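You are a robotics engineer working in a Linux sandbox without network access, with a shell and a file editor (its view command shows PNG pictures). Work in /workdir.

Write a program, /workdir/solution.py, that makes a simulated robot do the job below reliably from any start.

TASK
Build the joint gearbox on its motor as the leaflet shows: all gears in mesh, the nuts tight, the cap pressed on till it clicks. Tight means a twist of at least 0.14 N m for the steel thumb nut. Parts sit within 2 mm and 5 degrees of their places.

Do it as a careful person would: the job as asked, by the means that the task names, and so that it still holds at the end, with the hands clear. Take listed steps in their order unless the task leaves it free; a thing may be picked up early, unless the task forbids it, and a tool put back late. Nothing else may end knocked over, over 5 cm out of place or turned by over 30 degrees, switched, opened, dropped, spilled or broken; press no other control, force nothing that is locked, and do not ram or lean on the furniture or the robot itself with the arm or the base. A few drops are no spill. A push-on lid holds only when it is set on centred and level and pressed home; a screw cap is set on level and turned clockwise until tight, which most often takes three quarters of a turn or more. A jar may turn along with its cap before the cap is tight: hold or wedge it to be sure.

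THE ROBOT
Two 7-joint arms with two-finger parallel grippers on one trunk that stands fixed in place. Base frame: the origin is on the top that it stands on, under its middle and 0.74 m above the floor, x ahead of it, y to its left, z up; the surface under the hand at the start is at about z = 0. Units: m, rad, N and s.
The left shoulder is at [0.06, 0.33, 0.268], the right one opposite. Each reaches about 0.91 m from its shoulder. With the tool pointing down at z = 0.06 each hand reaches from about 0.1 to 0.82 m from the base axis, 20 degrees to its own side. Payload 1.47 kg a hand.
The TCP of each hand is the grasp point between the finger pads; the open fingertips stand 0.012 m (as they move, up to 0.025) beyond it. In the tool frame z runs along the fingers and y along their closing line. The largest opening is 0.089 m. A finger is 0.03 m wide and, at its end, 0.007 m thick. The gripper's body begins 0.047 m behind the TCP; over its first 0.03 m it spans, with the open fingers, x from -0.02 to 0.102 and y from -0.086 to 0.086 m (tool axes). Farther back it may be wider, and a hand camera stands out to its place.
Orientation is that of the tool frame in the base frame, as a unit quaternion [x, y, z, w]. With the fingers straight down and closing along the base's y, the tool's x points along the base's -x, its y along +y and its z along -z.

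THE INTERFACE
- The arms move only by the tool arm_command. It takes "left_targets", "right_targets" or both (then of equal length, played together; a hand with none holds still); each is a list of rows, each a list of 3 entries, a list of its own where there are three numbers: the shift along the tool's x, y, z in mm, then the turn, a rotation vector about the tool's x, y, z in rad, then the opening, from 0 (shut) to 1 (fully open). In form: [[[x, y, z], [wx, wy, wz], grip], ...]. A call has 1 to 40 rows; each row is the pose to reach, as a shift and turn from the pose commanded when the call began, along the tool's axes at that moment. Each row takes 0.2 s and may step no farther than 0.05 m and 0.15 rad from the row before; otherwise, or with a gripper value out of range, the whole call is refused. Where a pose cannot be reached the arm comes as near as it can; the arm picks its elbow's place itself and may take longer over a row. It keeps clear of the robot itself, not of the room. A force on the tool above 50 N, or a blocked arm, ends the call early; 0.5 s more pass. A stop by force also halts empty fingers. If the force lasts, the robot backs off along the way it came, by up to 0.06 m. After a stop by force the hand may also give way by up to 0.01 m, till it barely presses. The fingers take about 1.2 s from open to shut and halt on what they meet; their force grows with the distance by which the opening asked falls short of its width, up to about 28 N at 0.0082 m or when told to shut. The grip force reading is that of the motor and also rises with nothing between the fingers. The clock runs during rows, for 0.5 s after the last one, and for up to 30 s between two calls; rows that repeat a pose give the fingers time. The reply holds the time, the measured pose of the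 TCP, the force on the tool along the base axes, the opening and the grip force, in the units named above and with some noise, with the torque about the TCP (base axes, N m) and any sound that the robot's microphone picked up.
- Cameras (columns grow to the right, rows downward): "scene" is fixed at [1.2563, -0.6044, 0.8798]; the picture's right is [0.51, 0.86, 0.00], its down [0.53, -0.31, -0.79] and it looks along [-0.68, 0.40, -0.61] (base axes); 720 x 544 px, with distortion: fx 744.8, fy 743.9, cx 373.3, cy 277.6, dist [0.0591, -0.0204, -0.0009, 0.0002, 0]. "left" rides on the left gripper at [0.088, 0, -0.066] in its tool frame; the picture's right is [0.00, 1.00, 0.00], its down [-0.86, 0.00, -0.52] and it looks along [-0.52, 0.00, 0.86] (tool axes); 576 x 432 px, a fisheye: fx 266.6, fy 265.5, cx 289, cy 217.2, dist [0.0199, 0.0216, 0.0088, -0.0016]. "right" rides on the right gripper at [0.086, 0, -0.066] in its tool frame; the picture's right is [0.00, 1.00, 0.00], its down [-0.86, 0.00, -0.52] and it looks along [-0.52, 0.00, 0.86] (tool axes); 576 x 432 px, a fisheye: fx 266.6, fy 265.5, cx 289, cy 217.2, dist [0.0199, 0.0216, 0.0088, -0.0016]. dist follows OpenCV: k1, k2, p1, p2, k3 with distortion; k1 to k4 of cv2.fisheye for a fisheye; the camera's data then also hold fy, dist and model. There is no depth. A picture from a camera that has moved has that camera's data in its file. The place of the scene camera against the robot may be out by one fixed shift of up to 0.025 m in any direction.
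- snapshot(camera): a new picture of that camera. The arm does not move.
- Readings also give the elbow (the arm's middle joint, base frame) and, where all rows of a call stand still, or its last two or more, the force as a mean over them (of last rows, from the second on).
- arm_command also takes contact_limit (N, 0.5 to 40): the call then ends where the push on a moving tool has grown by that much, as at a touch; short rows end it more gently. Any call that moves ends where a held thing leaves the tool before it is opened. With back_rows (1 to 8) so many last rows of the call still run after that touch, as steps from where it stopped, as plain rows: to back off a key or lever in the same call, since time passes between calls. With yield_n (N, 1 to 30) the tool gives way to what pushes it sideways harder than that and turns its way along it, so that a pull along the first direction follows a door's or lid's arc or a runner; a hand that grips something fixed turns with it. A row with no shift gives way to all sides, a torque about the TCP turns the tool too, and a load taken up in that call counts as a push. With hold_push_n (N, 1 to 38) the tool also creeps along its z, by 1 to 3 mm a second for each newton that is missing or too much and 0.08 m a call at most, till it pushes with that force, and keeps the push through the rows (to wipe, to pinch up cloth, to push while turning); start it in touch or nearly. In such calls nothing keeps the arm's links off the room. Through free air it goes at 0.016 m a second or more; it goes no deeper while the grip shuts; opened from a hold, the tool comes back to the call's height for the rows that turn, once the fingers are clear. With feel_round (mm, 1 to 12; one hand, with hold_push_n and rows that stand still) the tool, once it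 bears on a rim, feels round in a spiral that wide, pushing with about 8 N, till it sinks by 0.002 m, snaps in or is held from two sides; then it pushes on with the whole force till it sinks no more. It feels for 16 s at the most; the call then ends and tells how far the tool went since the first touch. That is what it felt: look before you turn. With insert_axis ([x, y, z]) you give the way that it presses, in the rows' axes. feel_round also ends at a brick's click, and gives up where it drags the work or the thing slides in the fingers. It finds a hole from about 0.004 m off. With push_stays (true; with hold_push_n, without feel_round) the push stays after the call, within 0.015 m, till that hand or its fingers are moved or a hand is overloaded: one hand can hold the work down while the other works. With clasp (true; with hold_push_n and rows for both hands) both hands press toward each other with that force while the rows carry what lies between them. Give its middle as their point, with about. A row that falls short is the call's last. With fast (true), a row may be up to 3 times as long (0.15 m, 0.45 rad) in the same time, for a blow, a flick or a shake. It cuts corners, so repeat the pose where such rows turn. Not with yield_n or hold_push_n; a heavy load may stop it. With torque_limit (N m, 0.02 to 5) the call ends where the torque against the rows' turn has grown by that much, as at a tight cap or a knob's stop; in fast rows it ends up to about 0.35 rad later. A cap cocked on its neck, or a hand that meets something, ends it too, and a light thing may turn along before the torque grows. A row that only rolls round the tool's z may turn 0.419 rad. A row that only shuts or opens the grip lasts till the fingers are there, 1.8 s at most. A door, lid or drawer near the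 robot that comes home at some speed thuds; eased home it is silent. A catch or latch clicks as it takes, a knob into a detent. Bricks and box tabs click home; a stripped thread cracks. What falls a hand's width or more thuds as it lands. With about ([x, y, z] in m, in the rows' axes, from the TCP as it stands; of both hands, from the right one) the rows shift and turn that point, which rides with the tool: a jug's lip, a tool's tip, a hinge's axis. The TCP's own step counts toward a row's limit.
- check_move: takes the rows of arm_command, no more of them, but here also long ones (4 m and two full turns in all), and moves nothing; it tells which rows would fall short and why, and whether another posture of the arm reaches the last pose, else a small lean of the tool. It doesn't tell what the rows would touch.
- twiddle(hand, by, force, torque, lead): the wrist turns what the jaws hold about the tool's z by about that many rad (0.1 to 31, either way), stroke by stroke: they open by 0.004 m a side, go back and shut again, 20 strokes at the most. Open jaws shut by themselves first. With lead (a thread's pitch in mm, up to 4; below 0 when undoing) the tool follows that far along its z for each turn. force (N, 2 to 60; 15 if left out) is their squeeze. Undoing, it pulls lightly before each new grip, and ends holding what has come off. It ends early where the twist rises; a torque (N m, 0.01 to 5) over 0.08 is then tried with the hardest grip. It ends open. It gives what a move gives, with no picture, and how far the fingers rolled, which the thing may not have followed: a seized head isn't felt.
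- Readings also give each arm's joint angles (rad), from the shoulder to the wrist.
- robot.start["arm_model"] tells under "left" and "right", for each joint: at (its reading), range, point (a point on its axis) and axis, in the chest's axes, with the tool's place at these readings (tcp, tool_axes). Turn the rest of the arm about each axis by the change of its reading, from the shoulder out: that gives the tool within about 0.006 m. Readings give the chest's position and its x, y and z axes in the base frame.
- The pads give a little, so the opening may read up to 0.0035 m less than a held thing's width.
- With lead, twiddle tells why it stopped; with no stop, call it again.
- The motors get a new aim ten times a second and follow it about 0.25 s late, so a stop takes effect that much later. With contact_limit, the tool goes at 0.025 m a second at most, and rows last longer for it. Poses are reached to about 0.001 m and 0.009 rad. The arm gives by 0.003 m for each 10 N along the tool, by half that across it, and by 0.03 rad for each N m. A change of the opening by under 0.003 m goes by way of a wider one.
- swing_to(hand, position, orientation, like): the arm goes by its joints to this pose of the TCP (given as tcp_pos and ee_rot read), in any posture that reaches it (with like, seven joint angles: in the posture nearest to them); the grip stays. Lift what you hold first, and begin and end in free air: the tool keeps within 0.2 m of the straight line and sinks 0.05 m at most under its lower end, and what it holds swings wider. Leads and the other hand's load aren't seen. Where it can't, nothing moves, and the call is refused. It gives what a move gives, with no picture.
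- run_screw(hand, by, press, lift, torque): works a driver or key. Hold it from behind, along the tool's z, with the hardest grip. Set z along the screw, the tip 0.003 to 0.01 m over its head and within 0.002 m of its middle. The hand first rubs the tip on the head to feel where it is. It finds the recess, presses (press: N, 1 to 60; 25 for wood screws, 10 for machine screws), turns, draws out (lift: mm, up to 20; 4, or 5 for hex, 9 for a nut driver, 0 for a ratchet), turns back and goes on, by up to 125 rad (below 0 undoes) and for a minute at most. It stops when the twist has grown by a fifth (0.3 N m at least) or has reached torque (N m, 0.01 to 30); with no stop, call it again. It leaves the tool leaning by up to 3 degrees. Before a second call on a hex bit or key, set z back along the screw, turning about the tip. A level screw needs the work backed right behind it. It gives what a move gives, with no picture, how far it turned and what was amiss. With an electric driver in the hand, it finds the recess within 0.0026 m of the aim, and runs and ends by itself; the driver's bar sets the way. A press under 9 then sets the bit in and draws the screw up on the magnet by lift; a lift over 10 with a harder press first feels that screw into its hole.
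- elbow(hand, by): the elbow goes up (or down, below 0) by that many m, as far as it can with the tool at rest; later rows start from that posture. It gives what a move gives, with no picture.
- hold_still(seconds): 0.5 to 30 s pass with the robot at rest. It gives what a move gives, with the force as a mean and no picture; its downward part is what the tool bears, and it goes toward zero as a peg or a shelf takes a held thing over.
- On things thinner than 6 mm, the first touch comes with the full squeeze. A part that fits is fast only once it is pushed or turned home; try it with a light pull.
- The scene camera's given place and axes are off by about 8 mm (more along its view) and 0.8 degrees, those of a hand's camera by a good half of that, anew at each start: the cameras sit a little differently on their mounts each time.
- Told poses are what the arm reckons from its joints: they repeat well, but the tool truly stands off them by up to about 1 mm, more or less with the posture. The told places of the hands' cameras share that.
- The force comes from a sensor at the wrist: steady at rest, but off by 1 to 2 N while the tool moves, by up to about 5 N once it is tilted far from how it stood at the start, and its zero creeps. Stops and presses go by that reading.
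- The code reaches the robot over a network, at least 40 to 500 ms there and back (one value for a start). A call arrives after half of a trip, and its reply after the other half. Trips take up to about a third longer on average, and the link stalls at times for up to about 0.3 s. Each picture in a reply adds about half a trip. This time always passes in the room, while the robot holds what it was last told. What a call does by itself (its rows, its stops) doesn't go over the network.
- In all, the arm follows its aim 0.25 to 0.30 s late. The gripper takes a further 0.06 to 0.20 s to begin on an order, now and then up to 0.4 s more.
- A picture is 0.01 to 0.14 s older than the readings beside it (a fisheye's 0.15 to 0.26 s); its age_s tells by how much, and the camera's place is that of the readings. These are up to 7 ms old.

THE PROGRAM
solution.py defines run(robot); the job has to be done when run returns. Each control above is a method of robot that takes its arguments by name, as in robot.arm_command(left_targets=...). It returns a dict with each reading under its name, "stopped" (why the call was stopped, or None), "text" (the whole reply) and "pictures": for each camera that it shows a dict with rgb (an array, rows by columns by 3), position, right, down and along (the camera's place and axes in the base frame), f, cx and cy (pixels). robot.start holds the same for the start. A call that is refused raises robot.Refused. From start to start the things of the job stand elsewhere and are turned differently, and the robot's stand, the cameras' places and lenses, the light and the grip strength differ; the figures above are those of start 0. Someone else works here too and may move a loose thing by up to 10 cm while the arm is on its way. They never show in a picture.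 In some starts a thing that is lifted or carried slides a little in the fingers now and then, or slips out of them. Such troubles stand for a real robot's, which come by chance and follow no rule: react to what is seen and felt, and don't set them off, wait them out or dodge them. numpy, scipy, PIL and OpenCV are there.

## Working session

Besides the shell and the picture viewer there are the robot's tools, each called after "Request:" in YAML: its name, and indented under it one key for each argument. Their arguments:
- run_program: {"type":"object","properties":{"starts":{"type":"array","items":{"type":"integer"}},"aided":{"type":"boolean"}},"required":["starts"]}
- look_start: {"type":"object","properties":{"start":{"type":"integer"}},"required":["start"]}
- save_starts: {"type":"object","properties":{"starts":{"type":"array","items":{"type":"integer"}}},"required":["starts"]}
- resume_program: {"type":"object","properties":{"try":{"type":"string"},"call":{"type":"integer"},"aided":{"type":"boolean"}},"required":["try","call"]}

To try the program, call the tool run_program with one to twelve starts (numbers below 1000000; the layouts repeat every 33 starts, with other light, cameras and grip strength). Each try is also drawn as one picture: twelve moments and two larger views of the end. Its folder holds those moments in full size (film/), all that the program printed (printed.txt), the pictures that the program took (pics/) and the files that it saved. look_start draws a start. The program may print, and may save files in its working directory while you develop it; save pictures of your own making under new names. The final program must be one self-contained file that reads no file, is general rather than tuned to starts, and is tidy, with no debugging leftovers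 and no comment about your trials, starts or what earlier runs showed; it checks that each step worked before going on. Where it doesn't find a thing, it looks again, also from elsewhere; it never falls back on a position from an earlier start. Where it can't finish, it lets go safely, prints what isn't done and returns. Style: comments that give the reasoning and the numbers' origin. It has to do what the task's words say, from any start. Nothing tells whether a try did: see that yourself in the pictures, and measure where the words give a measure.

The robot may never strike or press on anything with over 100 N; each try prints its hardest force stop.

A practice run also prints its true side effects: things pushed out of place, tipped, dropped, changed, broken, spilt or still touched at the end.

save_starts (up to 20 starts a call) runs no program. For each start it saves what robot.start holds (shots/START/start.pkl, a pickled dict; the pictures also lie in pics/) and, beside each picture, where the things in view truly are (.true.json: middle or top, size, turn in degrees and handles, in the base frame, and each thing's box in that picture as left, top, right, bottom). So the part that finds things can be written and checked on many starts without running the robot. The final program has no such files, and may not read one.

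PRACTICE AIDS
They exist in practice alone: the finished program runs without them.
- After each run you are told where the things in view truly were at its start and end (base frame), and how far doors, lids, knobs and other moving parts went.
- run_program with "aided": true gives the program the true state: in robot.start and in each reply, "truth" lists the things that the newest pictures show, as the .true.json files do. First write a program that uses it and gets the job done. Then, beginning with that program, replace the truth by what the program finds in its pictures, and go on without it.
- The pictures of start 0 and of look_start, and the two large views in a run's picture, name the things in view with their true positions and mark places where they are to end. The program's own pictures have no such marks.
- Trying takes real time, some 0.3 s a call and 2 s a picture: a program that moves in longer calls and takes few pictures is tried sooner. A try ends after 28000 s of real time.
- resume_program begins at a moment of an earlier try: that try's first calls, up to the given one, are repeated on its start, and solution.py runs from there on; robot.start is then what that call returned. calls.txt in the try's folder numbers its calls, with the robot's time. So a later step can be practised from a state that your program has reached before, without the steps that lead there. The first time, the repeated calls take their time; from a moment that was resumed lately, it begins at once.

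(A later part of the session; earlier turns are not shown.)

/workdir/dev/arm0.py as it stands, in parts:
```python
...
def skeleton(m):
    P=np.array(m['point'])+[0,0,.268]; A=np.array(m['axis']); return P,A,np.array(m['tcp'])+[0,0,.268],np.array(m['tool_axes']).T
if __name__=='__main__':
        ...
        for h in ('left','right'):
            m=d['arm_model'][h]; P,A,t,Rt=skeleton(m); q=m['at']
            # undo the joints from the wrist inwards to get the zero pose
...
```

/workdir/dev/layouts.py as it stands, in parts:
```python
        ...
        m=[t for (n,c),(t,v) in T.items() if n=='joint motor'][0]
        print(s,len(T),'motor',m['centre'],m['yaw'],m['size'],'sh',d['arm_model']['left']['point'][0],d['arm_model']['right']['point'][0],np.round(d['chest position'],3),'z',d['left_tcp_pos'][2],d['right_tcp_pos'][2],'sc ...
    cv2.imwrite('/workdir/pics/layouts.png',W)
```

View /workdir/pics/a.png

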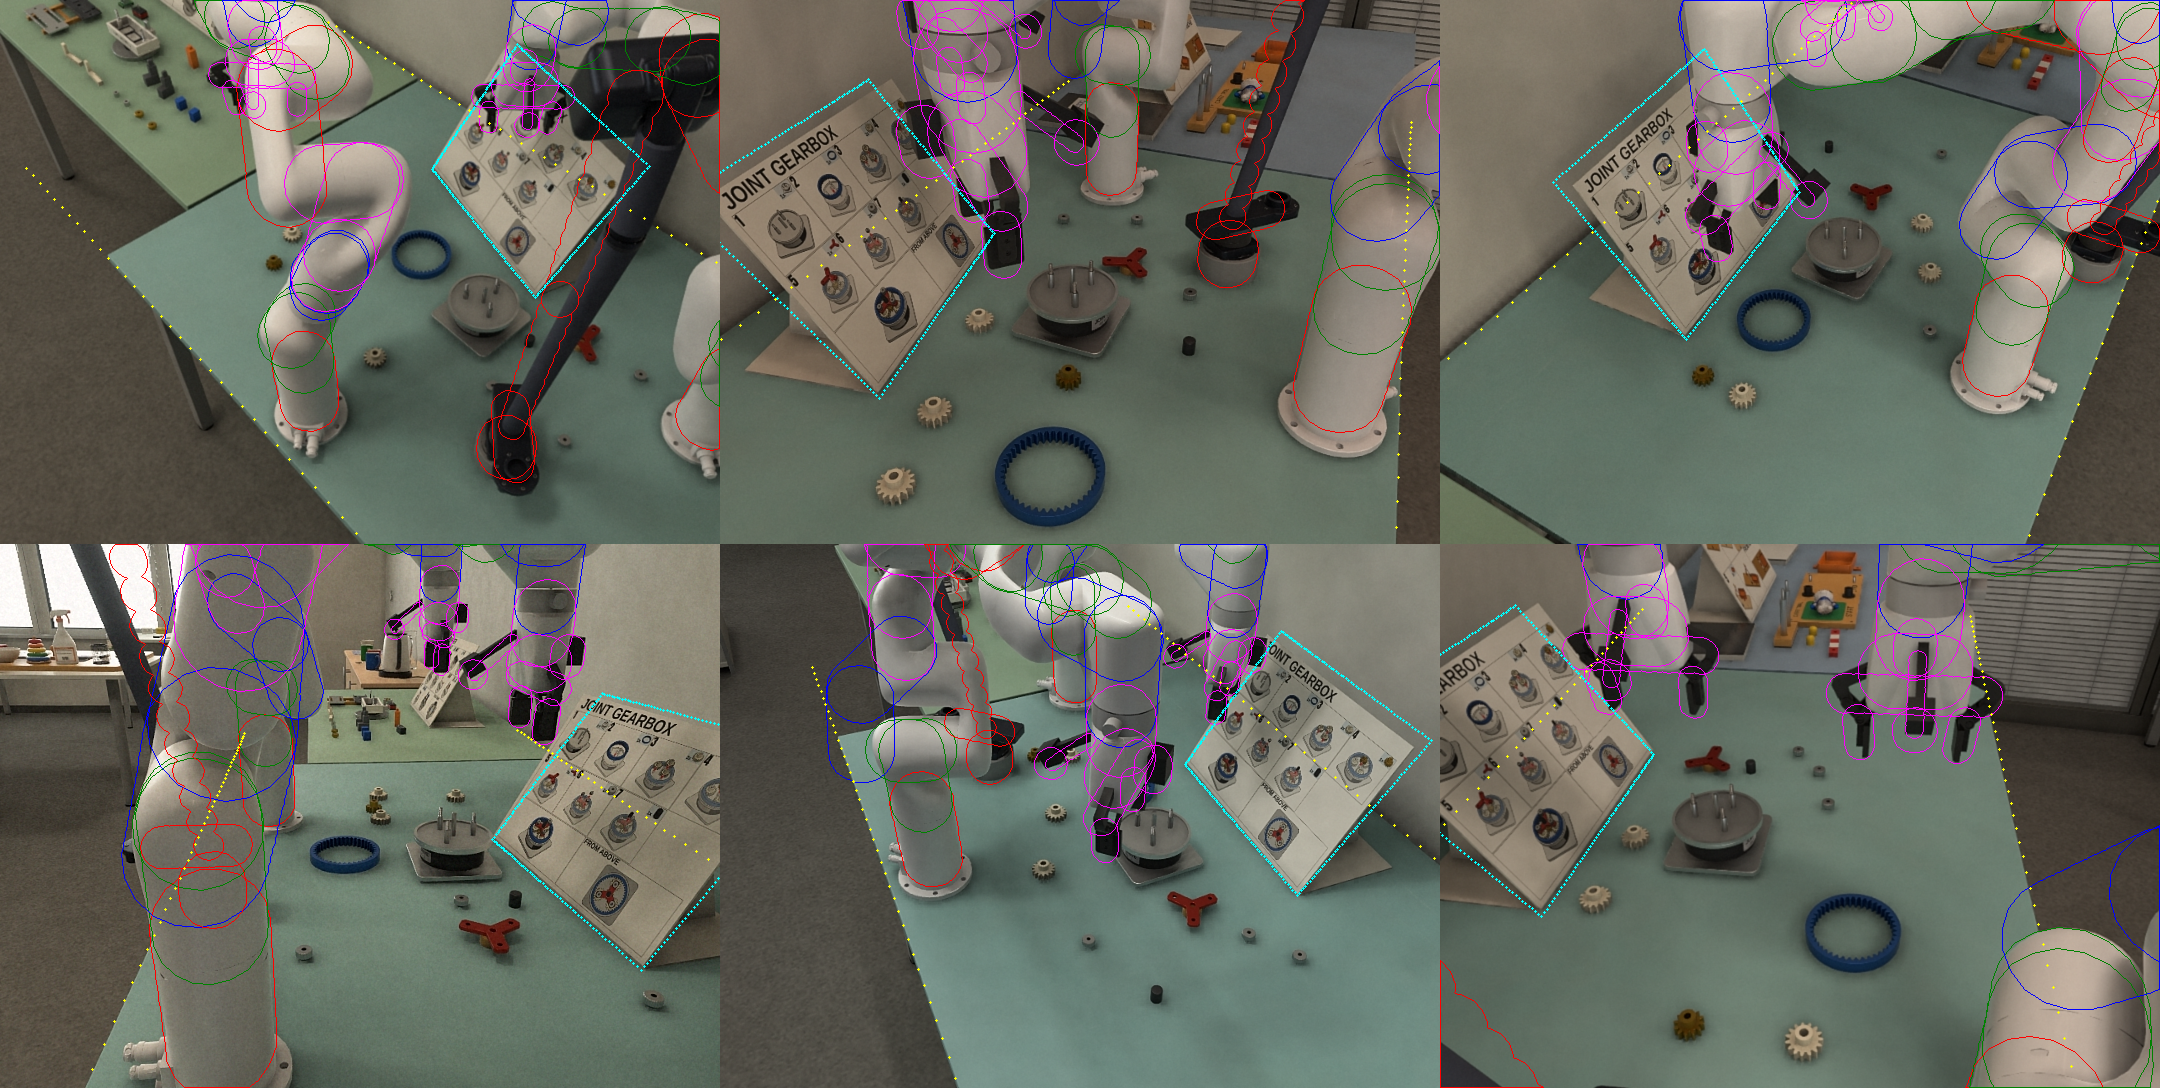

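```bash
mkdir -p /workdir/src; cd /workdir/src; cat > 10_head.py <<'E'
"""Builds the joint gearbox on its motor in the leaflet's order: ring gear, three planets, sun,
carrier plate, three thumb nuts, shaft cap.

The hand cameras are calibrated on the motor itself. Each part is then found, measured from close
by, picked up, measured again in the fingers and lowered into place by feel. Free moves are planned
in joint space against a sphere model of the arms, since the robot does not keep clear of the room.
Units are m, rad and N; places are in the base frame, whose z = 0 is the table top.
"""
import itertools
from dataclasses import dataclass

import cv2
import numpy as np
from scipy import ndimage
from scipy.optimize import least_squares
from scipy.spatial.transform import Rotation

MM = 0.001
UP = np.array([0.0, 0.0, 1.0])
SIDES = ("left", "right")

# ---- The kit's dimensions, measured in calibrated close-up pictures and by touch ----
STUD_CIRCLE = 33.75 * MM                # gears of module 2.5: 2.5 * (12 + 15) / 2
RIM_OUTER, RIM_INNER = 66.2 * MM, 61.6 * MM
RIM_TOP, TRAY_FLOOR = 56.0 * MM, 52.0 * MM
PIN_RADIUS, SHOULDER = 5.0 * MM, 76.0 * MM          # the plain part of a stud, for the planet
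THREAD_RADIUS, STUD_TOP = 3.0 * MM, 92.0 * MM
SHAFT_RADIUS, SHAFT_TOP = 4.0 * MM, 94.0 * MM
PLATE_HALF, PLATE_TOP = 70.0 * MM, 9.0 * MM         # the motor's square foot
LEAFLET_WIDTH, LEAFLET_RUN, LEAFLET_HEIGHT = 0.42, 0.175, 0.265     # a sheet that leans back

# ---- The gripper, from its description and from touching the table at several openings ----
FULL_OPENING = 0.0888
FINGER_HALF_WIDTH, FINGER_THICKNESS = 15 * MM, 7 * MM
TIP_OPENINGS = np.array([0, 8.1, 21.9, 35.9, 52.9, 88.8]) * MM
TIP_LENGTHS = np.array([24.6, 25.2, 25.4, 24.9, 22.8, 12.5]) * MM   # fingertips beyond the TCP


class Trouble(Exception):
    """A step did not work out; the text says what was seen or felt."""


# ======================================= Geometry helpers =======================================

def unit(v):
    return v / np.maximum(np.linalg.norm(v, axis=-1, keepdims=True), 1e-12)


def heading(angle):
    """The level unit vector(s) at this angle from the x axis."""
    angle = np.asarray(angle, float)
    return np.stack([np.cos(angle), np.sin(angle), np.zeros_like(angle)], -1)


def bearing(v):
    return np.arctan2(v[..., 1], v[..., 0])


def wrap(angle, period=2 * np.pi):
    return (angle + period / 2) % period - period / 2


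def turn(rotvec):
    return Rotation.from_rotvec(rotvec).as_matrix()


def rotvec(matrix):
    return Rotation.from_matrix(matrix).as_rotvec()


def at_height(p, z):
    return np.array([p[0], p[1], z])


def apart(a, b):
    """The level distance between places."""
    return np.linalg.norm(np.asarray(a)[..., :2] - np.asarray(b)[..., :2], axis=-1)


def pointing_down(yaw, lean=0.0):
    """Tool axes with the camera looking toward `yaw`; a lean swings the fingertips that way too."""
    return turn(UP * yaw) @ np.diag([-1.0, 1.0, -1.0]) @ turn([0.0, -lean, 0.0])


def tip_length(opening):
    return float(np.interp(opening, TIP_OPENINGS, TIP_LENGTHS))


E
cat > 30_arm.py <<'E'
# ================================== The arms and the room round them ==================================

# The left arm as capsules (link, end, end, radius), seen from its shoulder with all joints at zero;
# the right arm is its mirror image. Sizes were matched to the arms' outlines in scene pictures.
ARM_CAPSULES = [
    (0, (0, 0, -.22), (0, 0, -.10), .050), (1, (0, 0, -.06), (0, .01, 0), .050),
    (2, (0, -.075, 0), (0, -.07, .08), .048), (2, (0, -.04, .12), (0, 0, .15), .047),
    (3, (0, 0, .20), (.0525, -.025, .293), .045), (3, (.0525, .02, .293), (.0525, .02, .293), .045),
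    (4, (.0525, .075, .293), (-.025, .07, .37), .046), (4, (-.025, .035, .40), (-.025, 0, .43), .045),
    (5, (-.025, 0, .48), (-.025, .055, .58), .042), (5, (-.025, .055, .635), (-.025, .055, .635), .040),
    (6, (-.025, -.005, .635), (-.101, 0, .635), .043), (6, (-.101, 0, .68), (-.101, 0, .72), .040)]
# The hand in tool axes: flange, body, motor box, camera stalk, camera, knuckles.
HAND_CAPSULES = [
    ((0, 0, -.15), (0, 0, -.12), .040), ((0, -.02, -.085), (0, .02, -.085), .036),
    ((-.042, 0, -.105), (-.042, 0, -.085), .024), ((.05, 0, -.105), (.07, 0, -.087), .012),
    ((.088, 0, -.07), (.088, 0, -.07), .022), ((0, -.045, -.06), (0, .045, -.06), .020)]
# The pole between the arms, in the base frame: foot, bracket, tube, head.
POLE_CAPSULES = [
    ((0, 0, 0), (0, 0, .035), .048), ((-.06, 0, .10), (.035, 0, .10), .028),
    ((0, 0, .10), (-.19, 0, .80), .022), ((-.17, -.05, .85), (-.17, .05, .85), .070)]
ARM_FOOT_RADIUS = 0.065


def spheres_along(a, b, radius):
    """Rows of (x, y, z, radius) that fill a capsule."""
    count = 1 + int(np.ceil(np.linalg.norm(np.subtract(b, a)) / radius))
    return np.c_[np.linspace(a, b, count), np.full(count, radius)]


def finger_spheres(opening):
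    """Both fingers in tool axes: small spheres round the blades, larger ones for their links."""
    half, tip, r = opening / 2, tip_length(opening), FINGER_THICKNESS / 2
    edge = FINGER_HALF_WIDTH - r
    rows = [(x, half + r, tip - back, r) for x in (-edge, 0, edge) for back in (r, 0.012)]
    rows += [(x, half + 0.007, tip - back, 0.008) for x in (-0.008, 0.008) for back in (0.026, 0.041)]
    rows += [(0, half + 0.016, tip - 0.052, 0.016), (0, half / 2 + 0.042, tip - 0.072, 0.019)]
    rows = np.array(rows)
    return np.r_[rows, rows * [1, -1, 1, 1]]


class Arm:
    """Kinematics and shape of one arm. The methods take many postures at once, one to a row."""

    def __init__(self, side, start):
        model, chest = start["arm_model"][side], np.array(start["chest position"])
        points, axes = np.array(model["point"]) + chest, unit(np.array(model["axis"]))
        tcp, tool = np.array(model["tcp"]) + chest, np.array(model["tool_axes"]).T
        for j in reversed(range(7)):        # undo each joint's reading: this gives the zero posture
            back = turn(-model["at"][j] * axes[j])
            points[j + 1:] = (points[j + 1:] - points[j]) @ back.T + points[j]
            axes[j + 1:] = axes[j + 1:] @ back.T
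            tcp, tool = back @ (tcp - points[j]) + points[j], back @ tool
        self.points, self.axes, self.zero_tcp, self.zero_tool = points, axes, tcp, turn(rotvec(tool))
        self.shoulder, self.limits = points[0], np.array(model["range"])
        mirror = [1, 1 if side == "left" else -1, 1, 1]
        self.body = [(link, spheres_along(a, b, r) * mirror + np.r_[self.shoulder, 0])
                     for link, a, b, r in ARM_CAPSULES]
        self.hand = np.vstack([spheres_along(*capsule) for capsule in HAND_CAPSULES])

    def links(self, q):
        """How each of the eight links is turned and shifted from the zero posture."""
        turns, shifts = [np.tile(np.eye(3), (len(q), 1, 1))], [np.zeros((len(q), 3))]
        for j, (point, axis) in enumerate(zip(self.points, self.axes)):
            joint = turn(q[:, j:j + 1] * axis)
            shifts.append(shifts[-1] + np.einsum("nij,nj->ni", turns[-1], point - joint @ point))
            turns.append(turns[-1] @ joint)
        return turns, shifts

    def tool(self, q):
        turns, shifts = self.links(np.atleast_2d(q))
        return turns[7] @ self.zero_tcp + shifts[7], turns[7] @ self.zero_tool

    def spheres(self, q, opening, load=None):
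        """Centres, radii and link numbers of the arm's spheres; 8 marks fingers and `load`."""
        turns, shifts = self.links(np.atleast_2d(q))
        ends = finger_spheres(opening) if load is None else np.r_[finger_spheres(opening), load]
        groups = self.body + [(link, np.c_[s[:, :3] @ self.zero_tool.T + self.zero_tcp, s[:, 3]])
                              for link, s in ((7, self.hand), (8, ends))]
        centres = [s[:, :3] @ turns[min(link, 7)].transpose(0, 2, 1) + shifts[min(link, 7)][:, None]
                   for link, s in groups]
        return (np.concatenate(centres, 1), np.concatenate([s[:, 3] for _, s in groups]),
                np.concatenate([np.full(len(s), link) for link, s in groups]))

    def guess(self, places, swivel):
        """Elbow-up postures that face the places, to start `solve` from."""
        q = np.tile([0.0, 0.4, 0.0, 1.9, 0.0, 0.9, 0.0], (len(places), 1))
        q[:, 0] = bearing(places - self.shoulder) * self.axes[0, 2] - 0.8 * swivel
        q[:, 2] = swivel
        return q

    def solve(self, places, axes, seed):
        """Postures for the tool poses, and which are valid. Joint 3 stays as in the seed: that
        fixes the elbow, the arm's one spare freedom."""
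        q, free = np.array(seed, float), [0, 1, 3, 4, 5, 6]
        for _ in range(30):
            turns, shifts = self.links(q)
            tcp, tool = turns[7] @ self.zero_tcp + shifts[7], turns[7] @ self.zero_tool
            roll = np.einsum("nji,njk->nik", tool, axes)       # joint 7 alone takes up the roll
            q[:, 6] += self.axes[6, 2] * np.arctan2(roll[:, 1, 0] - roll[:, 0, 1], roll[:, 0, 0] + roll[:, 1, 1])
            miss = np.c_[places - tcp, 0.3 * np.cross(tool[:, :, 2], axes[:, :, 2])]
            if np.abs(miss).max() < 2e-5:
                break
            spin = np.stack([turns[j] @ self.axes[j] for j in free], -1)
            lever = np.stack([tcp - turns[j] @ self.points[j] - shifts[j] for j in free], -1)
            jacobian = np.concatenate([np.cross(spin, lever, axis=1), 0.3 * spin], 1)
            across = jacobian.transpose(0, 2, 1)
            step = np.linalg.solve(across @ jacobian + 2e-4 * np.eye(6), across @ miss[..., None])[..., 0]
            q[:, free] += step / np.maximum(1, np.abs(step).max(1, keepdims=True) / 0.5)
        q[:, 0::2] = wrap(q[:, 0::2])
        inside = ((q > self.limits[:, 0] + 0.08) & (q < self.limits[:, 1] - 0.08)).all(1)
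        bent = q[:, 3] > 0.60       # the elbow is straight at 0.40; near there it can't follow a line
        return q, (np.abs(miss).max(1) < 5e-4) & inside & bent


class Room:
    """What the arms must stay clear of."""

    def __init__(self):
        self.pole = np.vstack([spheres_along(*capsule) for capsule in POLE_CAPSULES])
        self.motor = None       # its middle
        self.leaflet = None     # (middle of its lower edge, level direction in which it leans)
        self.wall = None        # (level direction toward it, its distance from the origin)
        self.doubt = 0.0        # how far these may be off

    def distance(self, points):
        """From each point to the nearest of motor, leaflet and wall."""
        gap = np.full(points.shape[:-1], np.inf)
        if self.wall is not None:
            gap = self.wall[1] - points @ self.wall[0]
        if self.leaflet is not None:
            foot, back = self.leaflet
            offset = points - foot
            along, behind, z = offset @ np.cross(UP, back), offset @ back, points[..., 2]
            face = (z * LEAFLET_RUN - behind * LEAFLET_HEIGHT) / np.hypot(LEAFLET_RUN, LEAFLET_HEIGHT)
            profile = np.max([face, z - LEAFLET_HEIGHT, -behind, behind - LEAFLET_RUN - 0.02], 0)
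            gap = np.minimum(gap, outside(profile, np.abs(along) - LEAFLET_WIDTH / 2))
        return gap - self.doubt


def outside(a, b):
    """Distance to a solid bounded in two crossed directions, from the distances beyond each bound."""
    return np.hypot(np.maximum(a, 0), np.maximum(b, 0)) + np.minimum(np.maximum(a, b), 0)


def sphere_gaps(centres, radii, other_centres, other_radii):
    """The least gap between two sets of spheres, for each posture."""
    squares = ((centres ** 2).sum(-1)[..., None] + (other_centres ** 2).sum(-1)[..., None, :]
               - 2 * centres @ np.swapaxes(other_centres, -1, -2))
    return (np.sqrt(np.maximum(squares, 0)) - radii[:, None] - other_radii).min((-1, -2))


E
cd ..; cat > dev/t1.py <<'E'
import pickle,time
def run(robot):
    T0=time.time()
    last=robot.start; arms={s:Arm(s,last) for s in SIDES}
    def pose(h): return np.array(last[h+'_tcp_pos']),Rotation.from_quat(last[h+'_ee_rot']).as_matrix()
    def swing(h,p,R,sw=0):
        nonlocal last
        q,ok=arms[h].solve(np.array([p]),R[None],arms[h].guess(np.array([p]),sw)); t=time.time(); t0=last['t']
        try: last=robot.swing_to(hand=h,position=list(map(float,p)),orientation=Rotation.from_matrix(R).as_quat().tolist(),like=q[0].tolist())
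        except robot.Refused as e: print('refused',e); return
        p1,R1=pose(h)
        print('swing',h,p,ok,np.round(q[0],3),'\n   got',last[h+'_joint angles'],'err',np.round((p1-p)*1000,2),np.round(rotvec(R1@R.T),4),last['stopped'],'dt',round(last['t']-t0,1),'real',round(time.time()-t,1))
    def go(h,p,R,g=1,n=None,hold=0,**k):
        nonlocal last
        p0,R0=pose(h); d=R0.T@(np.array(p)-p0); w=rotvec(R0.T@R); t=time.time(); t0=last['t']
        n=n or int(max(1,np.ceil(np.linalg.norm(d)/.04),np.ceil(np.linalg.norm(w)/.14)))
        rows=[[(d*1000*i/n).tolist(),(w*i/n).tolist(),g] for i in range(1,n+1)]; rows+=[rows[-1]]*hold
        last=robot.arm_command(**{h+'_targets':rows},**k); p1,R1=pose(h)
        print('go',h,np.round(p,4),'err',np.round((p1-p)*1000,2),np.round(rotvec(R1@R.T),4),last[h+'_joint angles'],last['stopped'],'F',last[h+'_force'],last[h+'_grip_width'],last[h+'_finger_force'],'dt',round(last['t']-t0,1),'real',round(time.time()-t,1))
    D=pointing_down
    swing('left',[.5,.25,.42],D(0.3)); print(last['text'])
    swing('right',[.43,.03,.2],D(0))
    for i in range(3): go('right',[.43,.03,.2],D(0))
    go('right',[.43,.03,.13],D(0))
    for i in range(3): go('right',[.43,.03,.13],D(0))
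    for i in range(4): go('right',[.43,.03,.13-.002*i],D(0))
    for i in range(3): go('right',[.43+.0005*i,.03,.124],D(0))
    go('right',[.43,.03,.124],D(.1)); go('right',[.43,.03,.124],D(.1)); go('right',[.43,.03,.124],D(.1),hold=3)
    go('right',[.43,.03,.2],D(.1))
    swing('right',[.43,.03,.2],D(-2.5))
    swing('right',[.3,-.6,.2],D(-2.5))
    swing('right',[.15,.0,.2],D(1.5))
    swing('right',[.75,.05,.12],D(.5,.4))
    swing('right',[.5,-.1,.2],D(0),.6)
    for g in (.25,0):
      for nm,p,z in (('floor',[.43,-.01],.09),('shaft',[.43,.03],.13),('stud',[.43,.06375],.13),('rim',[.43,.03-.064],.09),('plate',[.43+.066,.03-.066],.05)):
        if g==.25: continue
        go('right',[*p,.15],D(0) if nm!='plate' else D(.785),g=0,hold=3); go('right',[*p,z],D(0) if nm!='plate' else D(.785),g=0); go('right',[*p,z-.025],D(0) if nm!='plate' else D(.785),g=0,n=20,contact_limit=2)
        print('TOUCH',nm,last['right_tcp_pos'][2]-.0246); go('right',[*p,.15],D(0) if nm!='plate' else D(.785),g=0)
    print('real',time.time()-T0,last['t'])
E
cat src/10_head.py src/30_arm.py dev/t1.py > solution.py; python3 - <<'E'
exec(open('/workdir/solution.py').read())
d=pickle.load(open('/workdir/shots/0/start.pkl','rb'))
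for h in SIDES:
    a=Arm(h,d); print(a.tool(d[h+'_joint angles']),d[h+'_tcp_pos'])
    P=np.array([[.43,.03,.2],[.75,.05,.12],[.15,0,.2]]); R=np.array([pointing_down(0),pointing_down(.5,.4),pointing_down(1.5)])
    for sw in (0,.6):
        q,ok=a.solve(P,R,a.guess(P,sw)); print(q.round(2),ok,np.abs(a.tool(q)[1]-R).max((1,2)))
    print(a.spheres(q,.03)[0].shape)
E
```

```text
(array([[0.37290595, 0.12198102, 0.31004715]]), array([[[-9.99998974e-01, -1.42756679e-03, -1.17173435e-04],
        [-1.42734665e-03,  9.99997256e-01, -1.85781449e-03],
        [ 1.19825268e-04, -1.85764533e-03, -9.99998267e-01]]])) [0.3726, 0.1217, 0.3098]
[[ 0.68  0.05  0.    2.07  0.    1.03 -2.46]
 [ 0.47  0.95  0.    1.02 -0.4   0.98 -1.98]
 [ 1.3  -0.4   0.    2.52  0.    1.03 -0.34]] [ True  True  True] [1.08542779e-07 4.73408840e-05 4.26832467e-06]
[[ 0.09  0.06  0.6   2.07 -0.04  1.03 -2.43]
 [ 0.18  1.03  0.6   0.98 -0.94  1.14 -1.8 ]
 [ 0.65 -0.49  0.6   2.51  0.31  1.07 -0.6 ]] [ True  True  True] [1.87163453e-09 9.55023915e-06 1.12726697e-07]
(3, 77, 3)
(array([[ 0.38935797, -0.25147804,  0.29822835]]), array([[[-9.99998020e-01,  8.94763695e-04,  1.77734501e-03],
        [ 8.94964590e-04,  9.99999593e-01,  1.12238826e-04],
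        [-1.77724386e-03,  1.13829264e-04, -9.99998414e-01]]])) [0.3888, -0.2509, 0.2982]
[[ 0.77  0.18  0.    1.9  -0.    1.06 -2.37]
 [ 0.5   1.01  0.    0.96 -0.    0.77 -3.14]
 [ 1.3  -0.4   0.    2.52  0.    1.03  2.95]] [ True False  True] [1.01827241e-09 6.17659935e-06 4.68711439e-08]
[[ 0.21  0.21  0.6   1.9  -0.14  1.07 -2.27]
 [ 0.22  1.09  0.6   0.93 -0.67  0.86 -2.87]
 [ 0.65 -0.49  0.6   2.51  0.31  1.07  2.68]] [ True  True  True] [9.61993824e-10 8.79121067e-06 1.10027935e-07]
(3, 77, 3)
```

Request:
run_program:
  starts: [0]
  aided: true

```text
start 0: the program ran to its end; ended at 80 s after 45 calls; force stops 0; side effects: none; picture: runs/008_start0/film.png
truly, at the start (base frame, m): ring gear middle [0.192, 0.06, 0.009], turned 19.0 degrees; planet gear middle [0.207, -0.22, 0.012], turned -96.0 degrees; planet gear middle [0.275, -0.174, 0.012], turned 0.0 degrees; planet gear middle [0.5, -0.108, 0.012], turned -27.0 degrees; sun gear middle [0.376, -0.124, 0.012], turned -125.0 degrees; carrier plate middle [0.594, 0.153, 0.017], turned 5.0 degrees; steel thumb nut middle [0.739, -0.086, 0.007], turned 159.0 degrees; steel thumb nut middle [0.682, -0.043, 0.007], turned -137.0 degrees; steel thumb nut middle [0.612, -0.093, 0.007], turned 81.0 degrees; shaft cap middle [0.574, -0.02, 0.011], turned -105.0 degrees; joint motor middle [0.43, 0.03, 0.047], turned 0.0 degrees; gearbox leaflet middle [0.432, 0.339, 0.133], turned -5.0 degrees; round wooden block middle [0.595, 0.146, 0.007], turned -97.0 degrees
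truly, at the end (base frame, m): ring gear middle [0.192, 0.06, 0.009], turned 19.0 degrees; planet gear middle [0.207, -0.22, 0.012], turned -96.0 degrees; planet gear middle [0.275, -0.174, 0.012], turned 0.0 degrees; planet gear middle [0.5, -0.108, 0.012], turned -27.0 degrees; sun gear middle [0.376, -0.124, 0.012], turned -125.0 degrees; carrier plate middle [0.594, 0.153, 0.017], turned 5.0 degrees; steel thumb nut middle [0.739, -0.086, 0.007], turned 159.0 degrees; steel thumb nut middle [0.682, -0.043, 0.007], turned -137.0 degrees; steel thumb nut middle [0.612, -0.093, 0.007], turned 81.0 degrees; shaft cap middle [0.574, -0.02, 0.011], turned -105.0 degrees; joint motor middle [0.43, 0.03, 0.047], turned 0.0 degrees; round wooden block middle [0.595, 0.146, 0.007], turned -97.0 degrees; gearbox leaflet middle [0.432, 0.339, 0.133], turned -5.0 degrees
.13  ] err [0.1  0.15 0.8 ] [ 0.006  0.006 -0.002] [0.234, 0.414, 0.648, 1.887, -0.297, 0.939, -2.122] None F [-0.5, -0.1, -0.2] 0.0 22.2 dt 1.0 real 1.3
go right [0.43   0.0638 0.105 ] err [ 0.4   0.05 12.4 ] [ 0.002  0.    -0.004] [0.244, 0.435, 0.635, 1.901, -0.319, 0.908, -2.105] stopped in row 13 (right hand): the force on the tool changed by as much as was asked; the commanded pose now lies on the row's line, as far along as the tool got F [-0.3, 0.3, 0.5] 0.0 22.0 dt 3.2 real 1.8
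TOUCH stud 0.09280000000000001
go right [0.43   0.0638 0.15  ] err [-1.   -0.75 -0.8 ] [ 0.002 -0.002  0.006] [0.223, 0.379, 0.663, 1.876, -0.278, 0.977, -2.14] None F [-0.3, -0.1, 0.4] 0.0 21.8 dt 0.9 real 0.6
go right [ 0.43  -0.034  0.15 ] err [0.3 0.5 0.5] [-0.004  0.002 -0.002] [0.021, 0.141, 0.672, 2.142, -0.115, 0.897, -2.379] None F [-0.2, 0.0, 0.1] 0.0 22.3 dt 1.9 real 1.9
go right [ 0.43  -0.034  0.09 ] err [0.4 0.4 0.3] [-0.004  0.002 -0.002] [0.056, 0.269, 0.632, 2.196, -0.237, 0.745, -2.293] None F [-0.1, -0.2, 0.2] 0.0 21.8 dt 1.2 real 0.7
go right [ 0.43  -0.034  0.065] err [ 0.2 -0.1 15.7] [ 0.004 -0.002 -0.002] [0.059, 0.286, 0.623, 2.21, -0.255, 0.71, -2.283] stopped in row 10 (right hand): the force on the tool changed by as much as was asked; the commanded pose now lies on the row's line, as far along as the tool got F [-0.2, 0.0, 0.6] 0.0 22.2 dt 2.6 real 1.5
TOUCH rim 0.0561
go right [ 0.43  -0.034  0.15 ] err [ 0.  -0.4  0.6] [ 0.    -0.002  0.006] [0.01, 0.136, 0.681, 2.149, -0.112, 0.89, -2.389] None F [0.3, -0.6, 0.1] 0.0 22.2 dt 1.1 real 1.5
go right [ 0.496 -0.036  0.15 ] err [-0.7  0.5 -0.7] [-0.0045  0.0003  0.0009] [-0.234, 0.419, 0.925, 1.922, -0.4, 1.0, -3.054] None F [-0.3, -0.1, -0.1] 0.0 21.9 dt 2.5 real 1.4
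go right [ 0.496 -0.036  0.05 ] err [ 0.1  0.1 -0.3] [ 0.0011  0.0026 -0.001 ] [-0.129, 0.6, 0.78, 1.979, -0.581, 0.801, -2.941] None F [-0.2, 0.0, 0.4] 0.0 21.9 dt 1.5 real 0.9
go right [ 0.496 -0.036  0.025] err [ 0.8  0.4 10.6] [ 0.0029  0.0034 -0.001 ] [-0.112, 0.628, 0.756, 1.977, -0.609, 0.777, -2.923] stopped in row 14 (right hand): the force on the tool changed by as much as was asked; the commanded pose now lies on the row's line, as far along as the tool got F [-0.5, -0.3, 0.6] 0.0 21.6 dt 3.4 real 2.7
TOUCH plate 0.011
go right [ 0.496 -0.036  0.15 ] err [-0.8 -0.2 -0.2] [-0.0022 -0.0052  0.0009] [-0.243, 0.415, 0.934, 1.93, -0.405, 0.991, -3.051] None F [-0.1, 0.0, 0.1] 0.0 21.9 dt 1.3 real 0.9
real 55.93616819381714 80.2
```

```bash
cd /workdir; cat $(ls -d runs/*/ | tail -1)printed.txt | cut -c1-230 | sed 's/stopped in row.*got/STOP/'
```

```text
swing left [0.5, 0.25, 0.42] [ True] [ 0.18  -0.058  0.     1.552  0.     1.647 -2.662] 
   got [0.201, -0.052, -0.021, 1.545, -0.002, 1.653, -2.665] err [0.2 0.1 0.2] [ 0.0014  0.0043 -0.0029] None dt 1.7 real 1.0
t: 1.7
left_tcp_pos: [0.5002, 0.2501, 0.4202]
left_ee_rot: [-0.148, 0.989, 0.001, -0.002]
left_force: [-0.1, -0.1, 0.3]
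left_torque: [0.03, -0.03, 0.0]
left_grip_width: 0.0888
left_finger_force: 0.1
left_joint angles: [0.201, -0.052, -0.021, 1.545, -0.002, 1.653, -2.665]
left_elbow: [0.0971, 0.324, 0.5631]
right_tcp_pos: [0.389, -0.2508, 0.2981]
right_ee_rot: [0.0, 1.0, 0.0, 0.001]
right_force: [-0.1, 0.0, 0.0]
right_torque: [0.0, -0.01, 0.0]
right_grip_width: 0.0888
right_finger_force: 0.1
right_joint angles: [1.293, -0.749, -0.768, 2.264, -0.496, 1.477, -2.414]
right_elbow: [0.048, -0.505, 0.509]
chest position: [0.0001, -0.0, 0.2679]
chest axes: [[1.0, 0.0, 0.0], [0.0, 1.0, 0.0], [0.0, 0.0, 1.0]]
swing right [0.43, 0.03, 0.2] [ True] [ 0.772  0.178  0.     1.905 -0.     1.059 -2.37 ] 
   got [0.757, 0.182, 0.016, 1.901, -0.005, 1.061, -2.361] err [-0.1  0.6 -0.4] [-0.004  0.    -0.004] None dt 2.1 real 1.5
go right [0.43 0.03 0.2 ] err [-0.6 -0.3  0.4] [ 0.006 -0.004  0.006] [0.756, 0.171, 0.016, 1.915, -0.002, 1.051, -2.374] None F [0.3, -0.1, 0.0] 0.0888 0.1 dt 0.9 real 0.5
go right [0.43 0.03 0.2 ] err [ 1.  -0.4  0. ] [-0.002  0.    -0.004] [0.756, 0.182, 0.014, 1.901, -0.005, 1.061, -2.365] None F [0.0, 0.0, -0.1] 0.0888 0.1 dt 1.0 real 0.6
go right [0.43 0.03 0.2 ] err [0.  0.4 0.3] [-0.002  0.    -0.004] [0.757, 0.18, 0.016, 1.901, -0.005, 1.061, -2.363] None F [-0.1, 0.1, 0.1] 0.0888 0.0 dt 0.9 real 1.4
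go right [0.43 0.03 0.13] err [-0.2 -0.2  0.3] [0.002 0.008 0.006] [0.744, 0.267, 0.028, 1.997, 0.0, 0.881, -2.377] None F [0.2, 0.0, 0.9] 0.0888 0.1 dt 1.1 real 0.7
go right [0.43 0.03 0.13] err [-0.5 -0.7 -0.2] [-0.002  0.     0.006] [0.747, 0.265, 0.026, 2.002, -0.01, 0.876, -2.368] None F [-0.2, 0.0, 0.0] 0.0888 0.1 dt 0.9 real 0.6
go right [0.43 0.03 0.13] err [ 0.   0.  -0.1] [ 0.006 -0.004 -0.004] [0.747, 0.262, 0.026, 2.007, -0.007, 0.864, -2.361] None F [0.0, 0.2, 0.0] 0.0888 0.1 dt 0.9 real 0.6
go right [0.43 0.03 0.13] err [ 0.   0.2 -0.2] [-0.002  0.    -0.004] [0.749, 0.269, 0.026, 1.998, -0.01, 0.876, -2.358] None F [-0.1, 0.2, 0.1] 0.0888 0.1 dt 0.9 real 0.6
go right [0.43 0.03 0.13] err [ 0.1  0.1 -0.2] [-0.002  0.     0.006] [0.747, 0.269, 0.028, 1.998, -0.01, 0.876, -2.367] None F [-0.1, 0.1, 0.1] 0.0888 0.2 dt 1.0 real 0.5
go right [0.43  0.03  0.128] err [ 0.1  0.4 -0.1] [-0.002  0.    -0.004] [0.747, 0.272, 0.026, 2.0, -0.01, 0.873, -2.358] None F [-0.3, 0.4, -0.1] 0.0888 0.0 dt 0.9 real 1.3
go right [0.43  0.03  0.126] err [-0.2  0.3  0.5] [-0.002  0.    -0.004] [0.747, 0.274, 0.026, 2.002, -0.01, 0.869, -2.358] None F [-0.2, -0.1, 0.1] 0.0888 0.2 dt 0.9 real 0.6
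go right [0.43  0.03  0.124] err [-0.1 -0.1  0. ] [ 0.006 -0.006  0.006] [0.744, 0.271, 0.03, 2.016, -0.009, 0.848, -2.37] None F [0.0, 0.1, 0.1] 0.0888 0.1 dt 1.0 real 0.6
go right [0.43  0.03  0.124] err [-0.2  0.  -0.9] [-0.002  0.    -0.004] [0.747, 0.278, 0.028, 2.005, -0.012, 0.86, -2.358] None F [-0.1, 0.0, 0.0] 0.0888 0.1 dt 1.1 real 0.6
go right [0.4305 0.03   0.124 ] err [0.7 0.2 0.7] [0.    0.006 0.004] [0.742, 0.279, 0.03, 1.998, -0.007, 0.867, -2.372] None F [-0.3, 0.3, 0.2] 0.0888 0.1 dt 0.9 real 0.8
go right [0.431 0.03  0.124] err [-0.1 -0.8 -0.3] [0.    0.006 0.004] [0.742, 0.278, 0.03, 2.004, -0.007, 0.864, -2.372] None F [-0.1, 0.1, -0.1] 0.0888 0.0 dt 0.9 real 0.5
go right [0.43  0.03  0.124] err [-0.7  0.3  0.2] [ 0.0023 -0.0059 -0.008 ] [0.733, 0.272, 0.042, 2.012, -0.017, 0.852, -2.449] None F [0.2, 0.7, 0.0] 0.0888 0.2 dt 1.0 real 1.2
go right [0.43  0.03  0.124] err [ 0.2 -0.3 -0.2] [-0.0061  0.0017  0.002 ] [0.731, 0.279, 0.044, 2.002, -0.021, 0.866, -2.456] None F [-0.1, 0.3, 0.3] 0.0888 0.1 dt 0.9 real 0.5
go right [0.43  0.03  0.124] err [ 0.1 -0.1 -0.1] [ 0.0002 -0.004   0.002 ] [0.731, 0.274, 0.044, 2.011, -0.019, 0.853, -2.457] None F [-0.1, 0.2, 0.0] 0.0888 0.0 dt 1.5 real 0.8
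go right [0.43 0.03 0.2 ] err [ 0.  -0.1 -0.2] [0.0018 0.0041 0.    ] [0.714, 0.18, 0.059, 1.904, -0.009, 1.061, -2.466] None F [-0.2, -0.3, -0.6] 0.0888 0.1 dt 1.1 real 0.6
swing right [0.43, 0.03, 0.2] [ True] [ 0.772  0.178  0.     1.904 -0.     1.059  0.13 ] 
   got [0.773, 0.18, -0.003, 1.904, 0.003, 1.059, 0.126] err [ 0.   0.  -0.3] [0.0013 0.0025 0.0013] None dt 3.8 real 2.1
swing right [0.3, -0.6, 0.2] [ True] [-0.844 -0.335  0.     2.462  0.     1.014 -1.486] 
   got [-0.805, -0.333, -0.04, 2.463, -0.012, 1.012, -1.477] err [-0.2 -0.4 -0.5] [ 0.0032 -0.0032 -0.0006] None dt 2.9 real 2.6
swing right [0.15, 0.0, 0.2] [ True] [ 1.305 -0.405  0.     2.52   0.     1.026  2.946] 
   got [1.321, -0.403, -0.012, 2.52, -0.012, 1.025, 2.951] err [ 0.   0.3 -0.2] [-0.0016 -0.0042  0.0043] None dt 5.9 real 3.1
swing right [0.75, 0.05, 0.12] [False] [ 5.040e-01  1.008e+00  0.000e+00  9.630e-01 -2.000e-03  7.700e-01
 -3.137e+00] 
   got [0.408, 1.012, 0.183, 0.969, -0.209, 0.773, -3.042] err [-0.8  0.3  0.2] [ 0.0014 -0.0025 -0.0051] None dt 7.6 real 5.0
swing right [0.5, -0.1, 0.2] [ True] [-0.093  0.138  0.6    1.985 -0.09   1.044 -2.594] 
   got [-0.075, 0.129, 0.579, 1.995, -0.082, 1.033, -2.597] err [-0.2 -0.4  0. ] [ 0.004 -0.008 -0.002] None dt 2.0 real 2.2
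go right [ 0.43 -0.01  0.15] err [-0.8  0.2 -0.1] [-0.004  0.006  0.   ] [0.084, 0.197, 0.656, 2.08, -0.148, 0.916, -2.32] None F [0.0, 0.1, 0.1] 0.0 22.0 dt 2.2 real 1.2
go right [ 0.43 -0.01  0.09] err [0.3 0.4 0.3] [-0.004  0.006  0.002] [0.12, 0.319, 0.613, 2.129, -0.258, 0.773, -2.244] None F [0.0, 0.2, 0.0] 0.0 21.4 dt 1.1 real 0.7
go right [ 0.43  -0.01   0.065] err [-0.1 -0.4 11.8] [0.004 0.002 0.002] [0.126, 0.342, 0.6, 2.149, -0.283, 0.726, -2.229] stopped in row 13 (right hand): the force on the tool changed by as much as was asked; the commanded pose n
TOUCH floor 0.052199999999999996
go right [ 0.43 -0.01  0.15] err [ 0.3 -0.1 -0.4] [-0.002 -0.004  0.   ] [0.077, 0.194, 0.663, 2.089, -0.155, 0.904, -2.314] None F [0.0, 0.4, -0.1] 0.0 22.0 dt 1.1 real 0.7
go right [0.43 0.03 0.15] err [-0.6  0.4 -0.2] [-0.002 -0.002  0.   ] [0.159, 0.297, 0.663, 1.972, -0.227, 0.946, -2.208] None F [-0.2, 0.1, 0.1] 0.0 22.2 dt 1.7 real 0.9
go right [0.43 0.03 0.13] err [ 0.6 -0.4  0.2] [0.004 0.004 0.   ] [0.162, 0.33, 0.653, 1.993, -0.248, 0.899, -2.197] None F [-0.4, 0.0, 0.3] 0.0 22.0 dt 1.0 real 1.3
go right [0.43  0.03  0.105] err [ 0.2 -0.1 13.7] [0.004 0.004 0.   ] [0.169, 0.351, 0.644, 2.004, -0.265, 0.871, -2.185] stopped in row 12 (right hand): the force on the tool changed by as much as was asked; the commanded pose no
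TOUCH shaft 0.0941
go right [0.43 0.03 0.15] err [-0.2 -0.1  0.1] [ 0.    -0.006  0.   ] [0.155, 0.293, 0.665, 1.977, -0.227, 0.939, -2.208] None F [-0.4, 0.1, 0.2] 0.0 21.7 dt 0.9 real 0.6
go right [0.43   0.0638 0.15  ] err [-0.1   0.55 -0.5 ] [-0.008  0.    -0.002] [0.236, 0.389, 0.654, 1.857, -0.284, 0.995, -2.126] None F [-0.2, -0.1, -0.1] 0.0 22.0 dt 1.5 real 0.8
go right [0.43   0.0638 0.13  ] err [0.1  0.15 0.8 ] [ 0.006  0.006 -0.002] [0.234, 0.414, 0.648, 1.887, -0.297, 0.939, -2.122] None F [-0.5, -0.1, -0.2] 0.0 22.2 dt 1.0 real 1.3
go right [0.43   0.0638 0.105 ] err [ 0.4   0.05 12.4 ] [ 0.002  0.    -0.004] [0.244, 0.435, 0.635, 1.901, -0.319, 0.908, -2.105] stopped in row 13 (right hand): the force on the tool changed by as much as was asked; the commande
TOUCH stud 0.09280000000000001
go right [0.43   0.0638 0.15  ] err [-1.   -0.75 -0.8 ] [ 0.002 -0.002  0.006] [0.223, 0.379, 0.663, 1.876, -0.278, 0.977, -2.14] None F [-0.3, -0.1, 0.4] 0.0 21.8 dt 0.9 real 0.6
go right [ 0.43  -0.034  0.15 ] err [0.3 0.5 0.5] [-0.004  0.002 -0.002] [0.021, 0.141, 0.672, 2.142, -0.115, 0.897, -2.379] None F [-0.2, 0.0, 0.1] 0.0 22.3 dt 1.9 real 1.9
go right [ 0.43  -0.034  0.09 ] err [0.4 0.4 0.3] [-0.004  0.002 -0.002] [0.056, 0.269, 0.632, 2.196, -0.237, 0.745, -2.293] None F [-0.1, -0.2, 0.2] 0.0 21.8 dt 1.2 real 0.7
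go right [ 0.43  -0.034  0.065] err [ 0.2 -0.1 15.7] [ 0.004 -0.002 -0.002] [0.059, 0.286, 0.623, 2.21, -0.255, 0.71, -2.283] stopped in row 10 (right hand): the force on the tool changed by as much as was asked; the commanded pos
TOUCH rim 0.0561
go right [ 0.43  -0.034  0.15 ] err [ 0.  -0.4  0.6] [ 0.    -0.002  0.006] [0.01, 0.136, 0.681, 2.149, -0.112, 0.89, -2.389] None F [0.3, -0.6, 0.1] 0.0 22.2 dt 1.1 real 1.5
go right [ 0.496 -0.036  0.15 ] err [-0.7  0.5 -0.7] [-0.0045  0.0003  0.0009] [-0.234, 0.419, 0.925, 1.922, -0.4, 1.0, -3.054] None F [-0.3, -0.1, -0.1] 0.0 21.9 dt 2.5 real 1.4
go right [ 0.496 -0.036  0.05 ] err [ 0.1  0.1 -0.3] [ 0.0011  0.0026 -0.001 ] [-0.129, 0.6, 0.78, 1.979, -0.581, 0.801, -2.941] None F [-0.2, 0.0, 0.4] 0.0 21.9 dt 1.5 real 0.9
go right [ 0.496 -0.036  0.025] err [ 0.8  0.4 10.6] [ 0.0029  0.0034 -0.001 ] [-0.112, 0.628, 0.756, 1.977, -0.609, 0.777, -2.923] stopped in row 14 (right hand): the force on the tool changed by as much as was asked; the command
TOUCH plate 0.011
go right [ 0.496 -0.036  0.15 ] err [-0.8 -0.2 -0.2] [-0.0022 -0.0052  0.0009] [-0.243, 0.415, 0.934, 1.93, -0.405, 0.991, -3.051] None F [-0.1, 0.0, 0.1] 0.0 21.9 dt 1.3 real 0.9
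real 55.93616819381714 80.2
```

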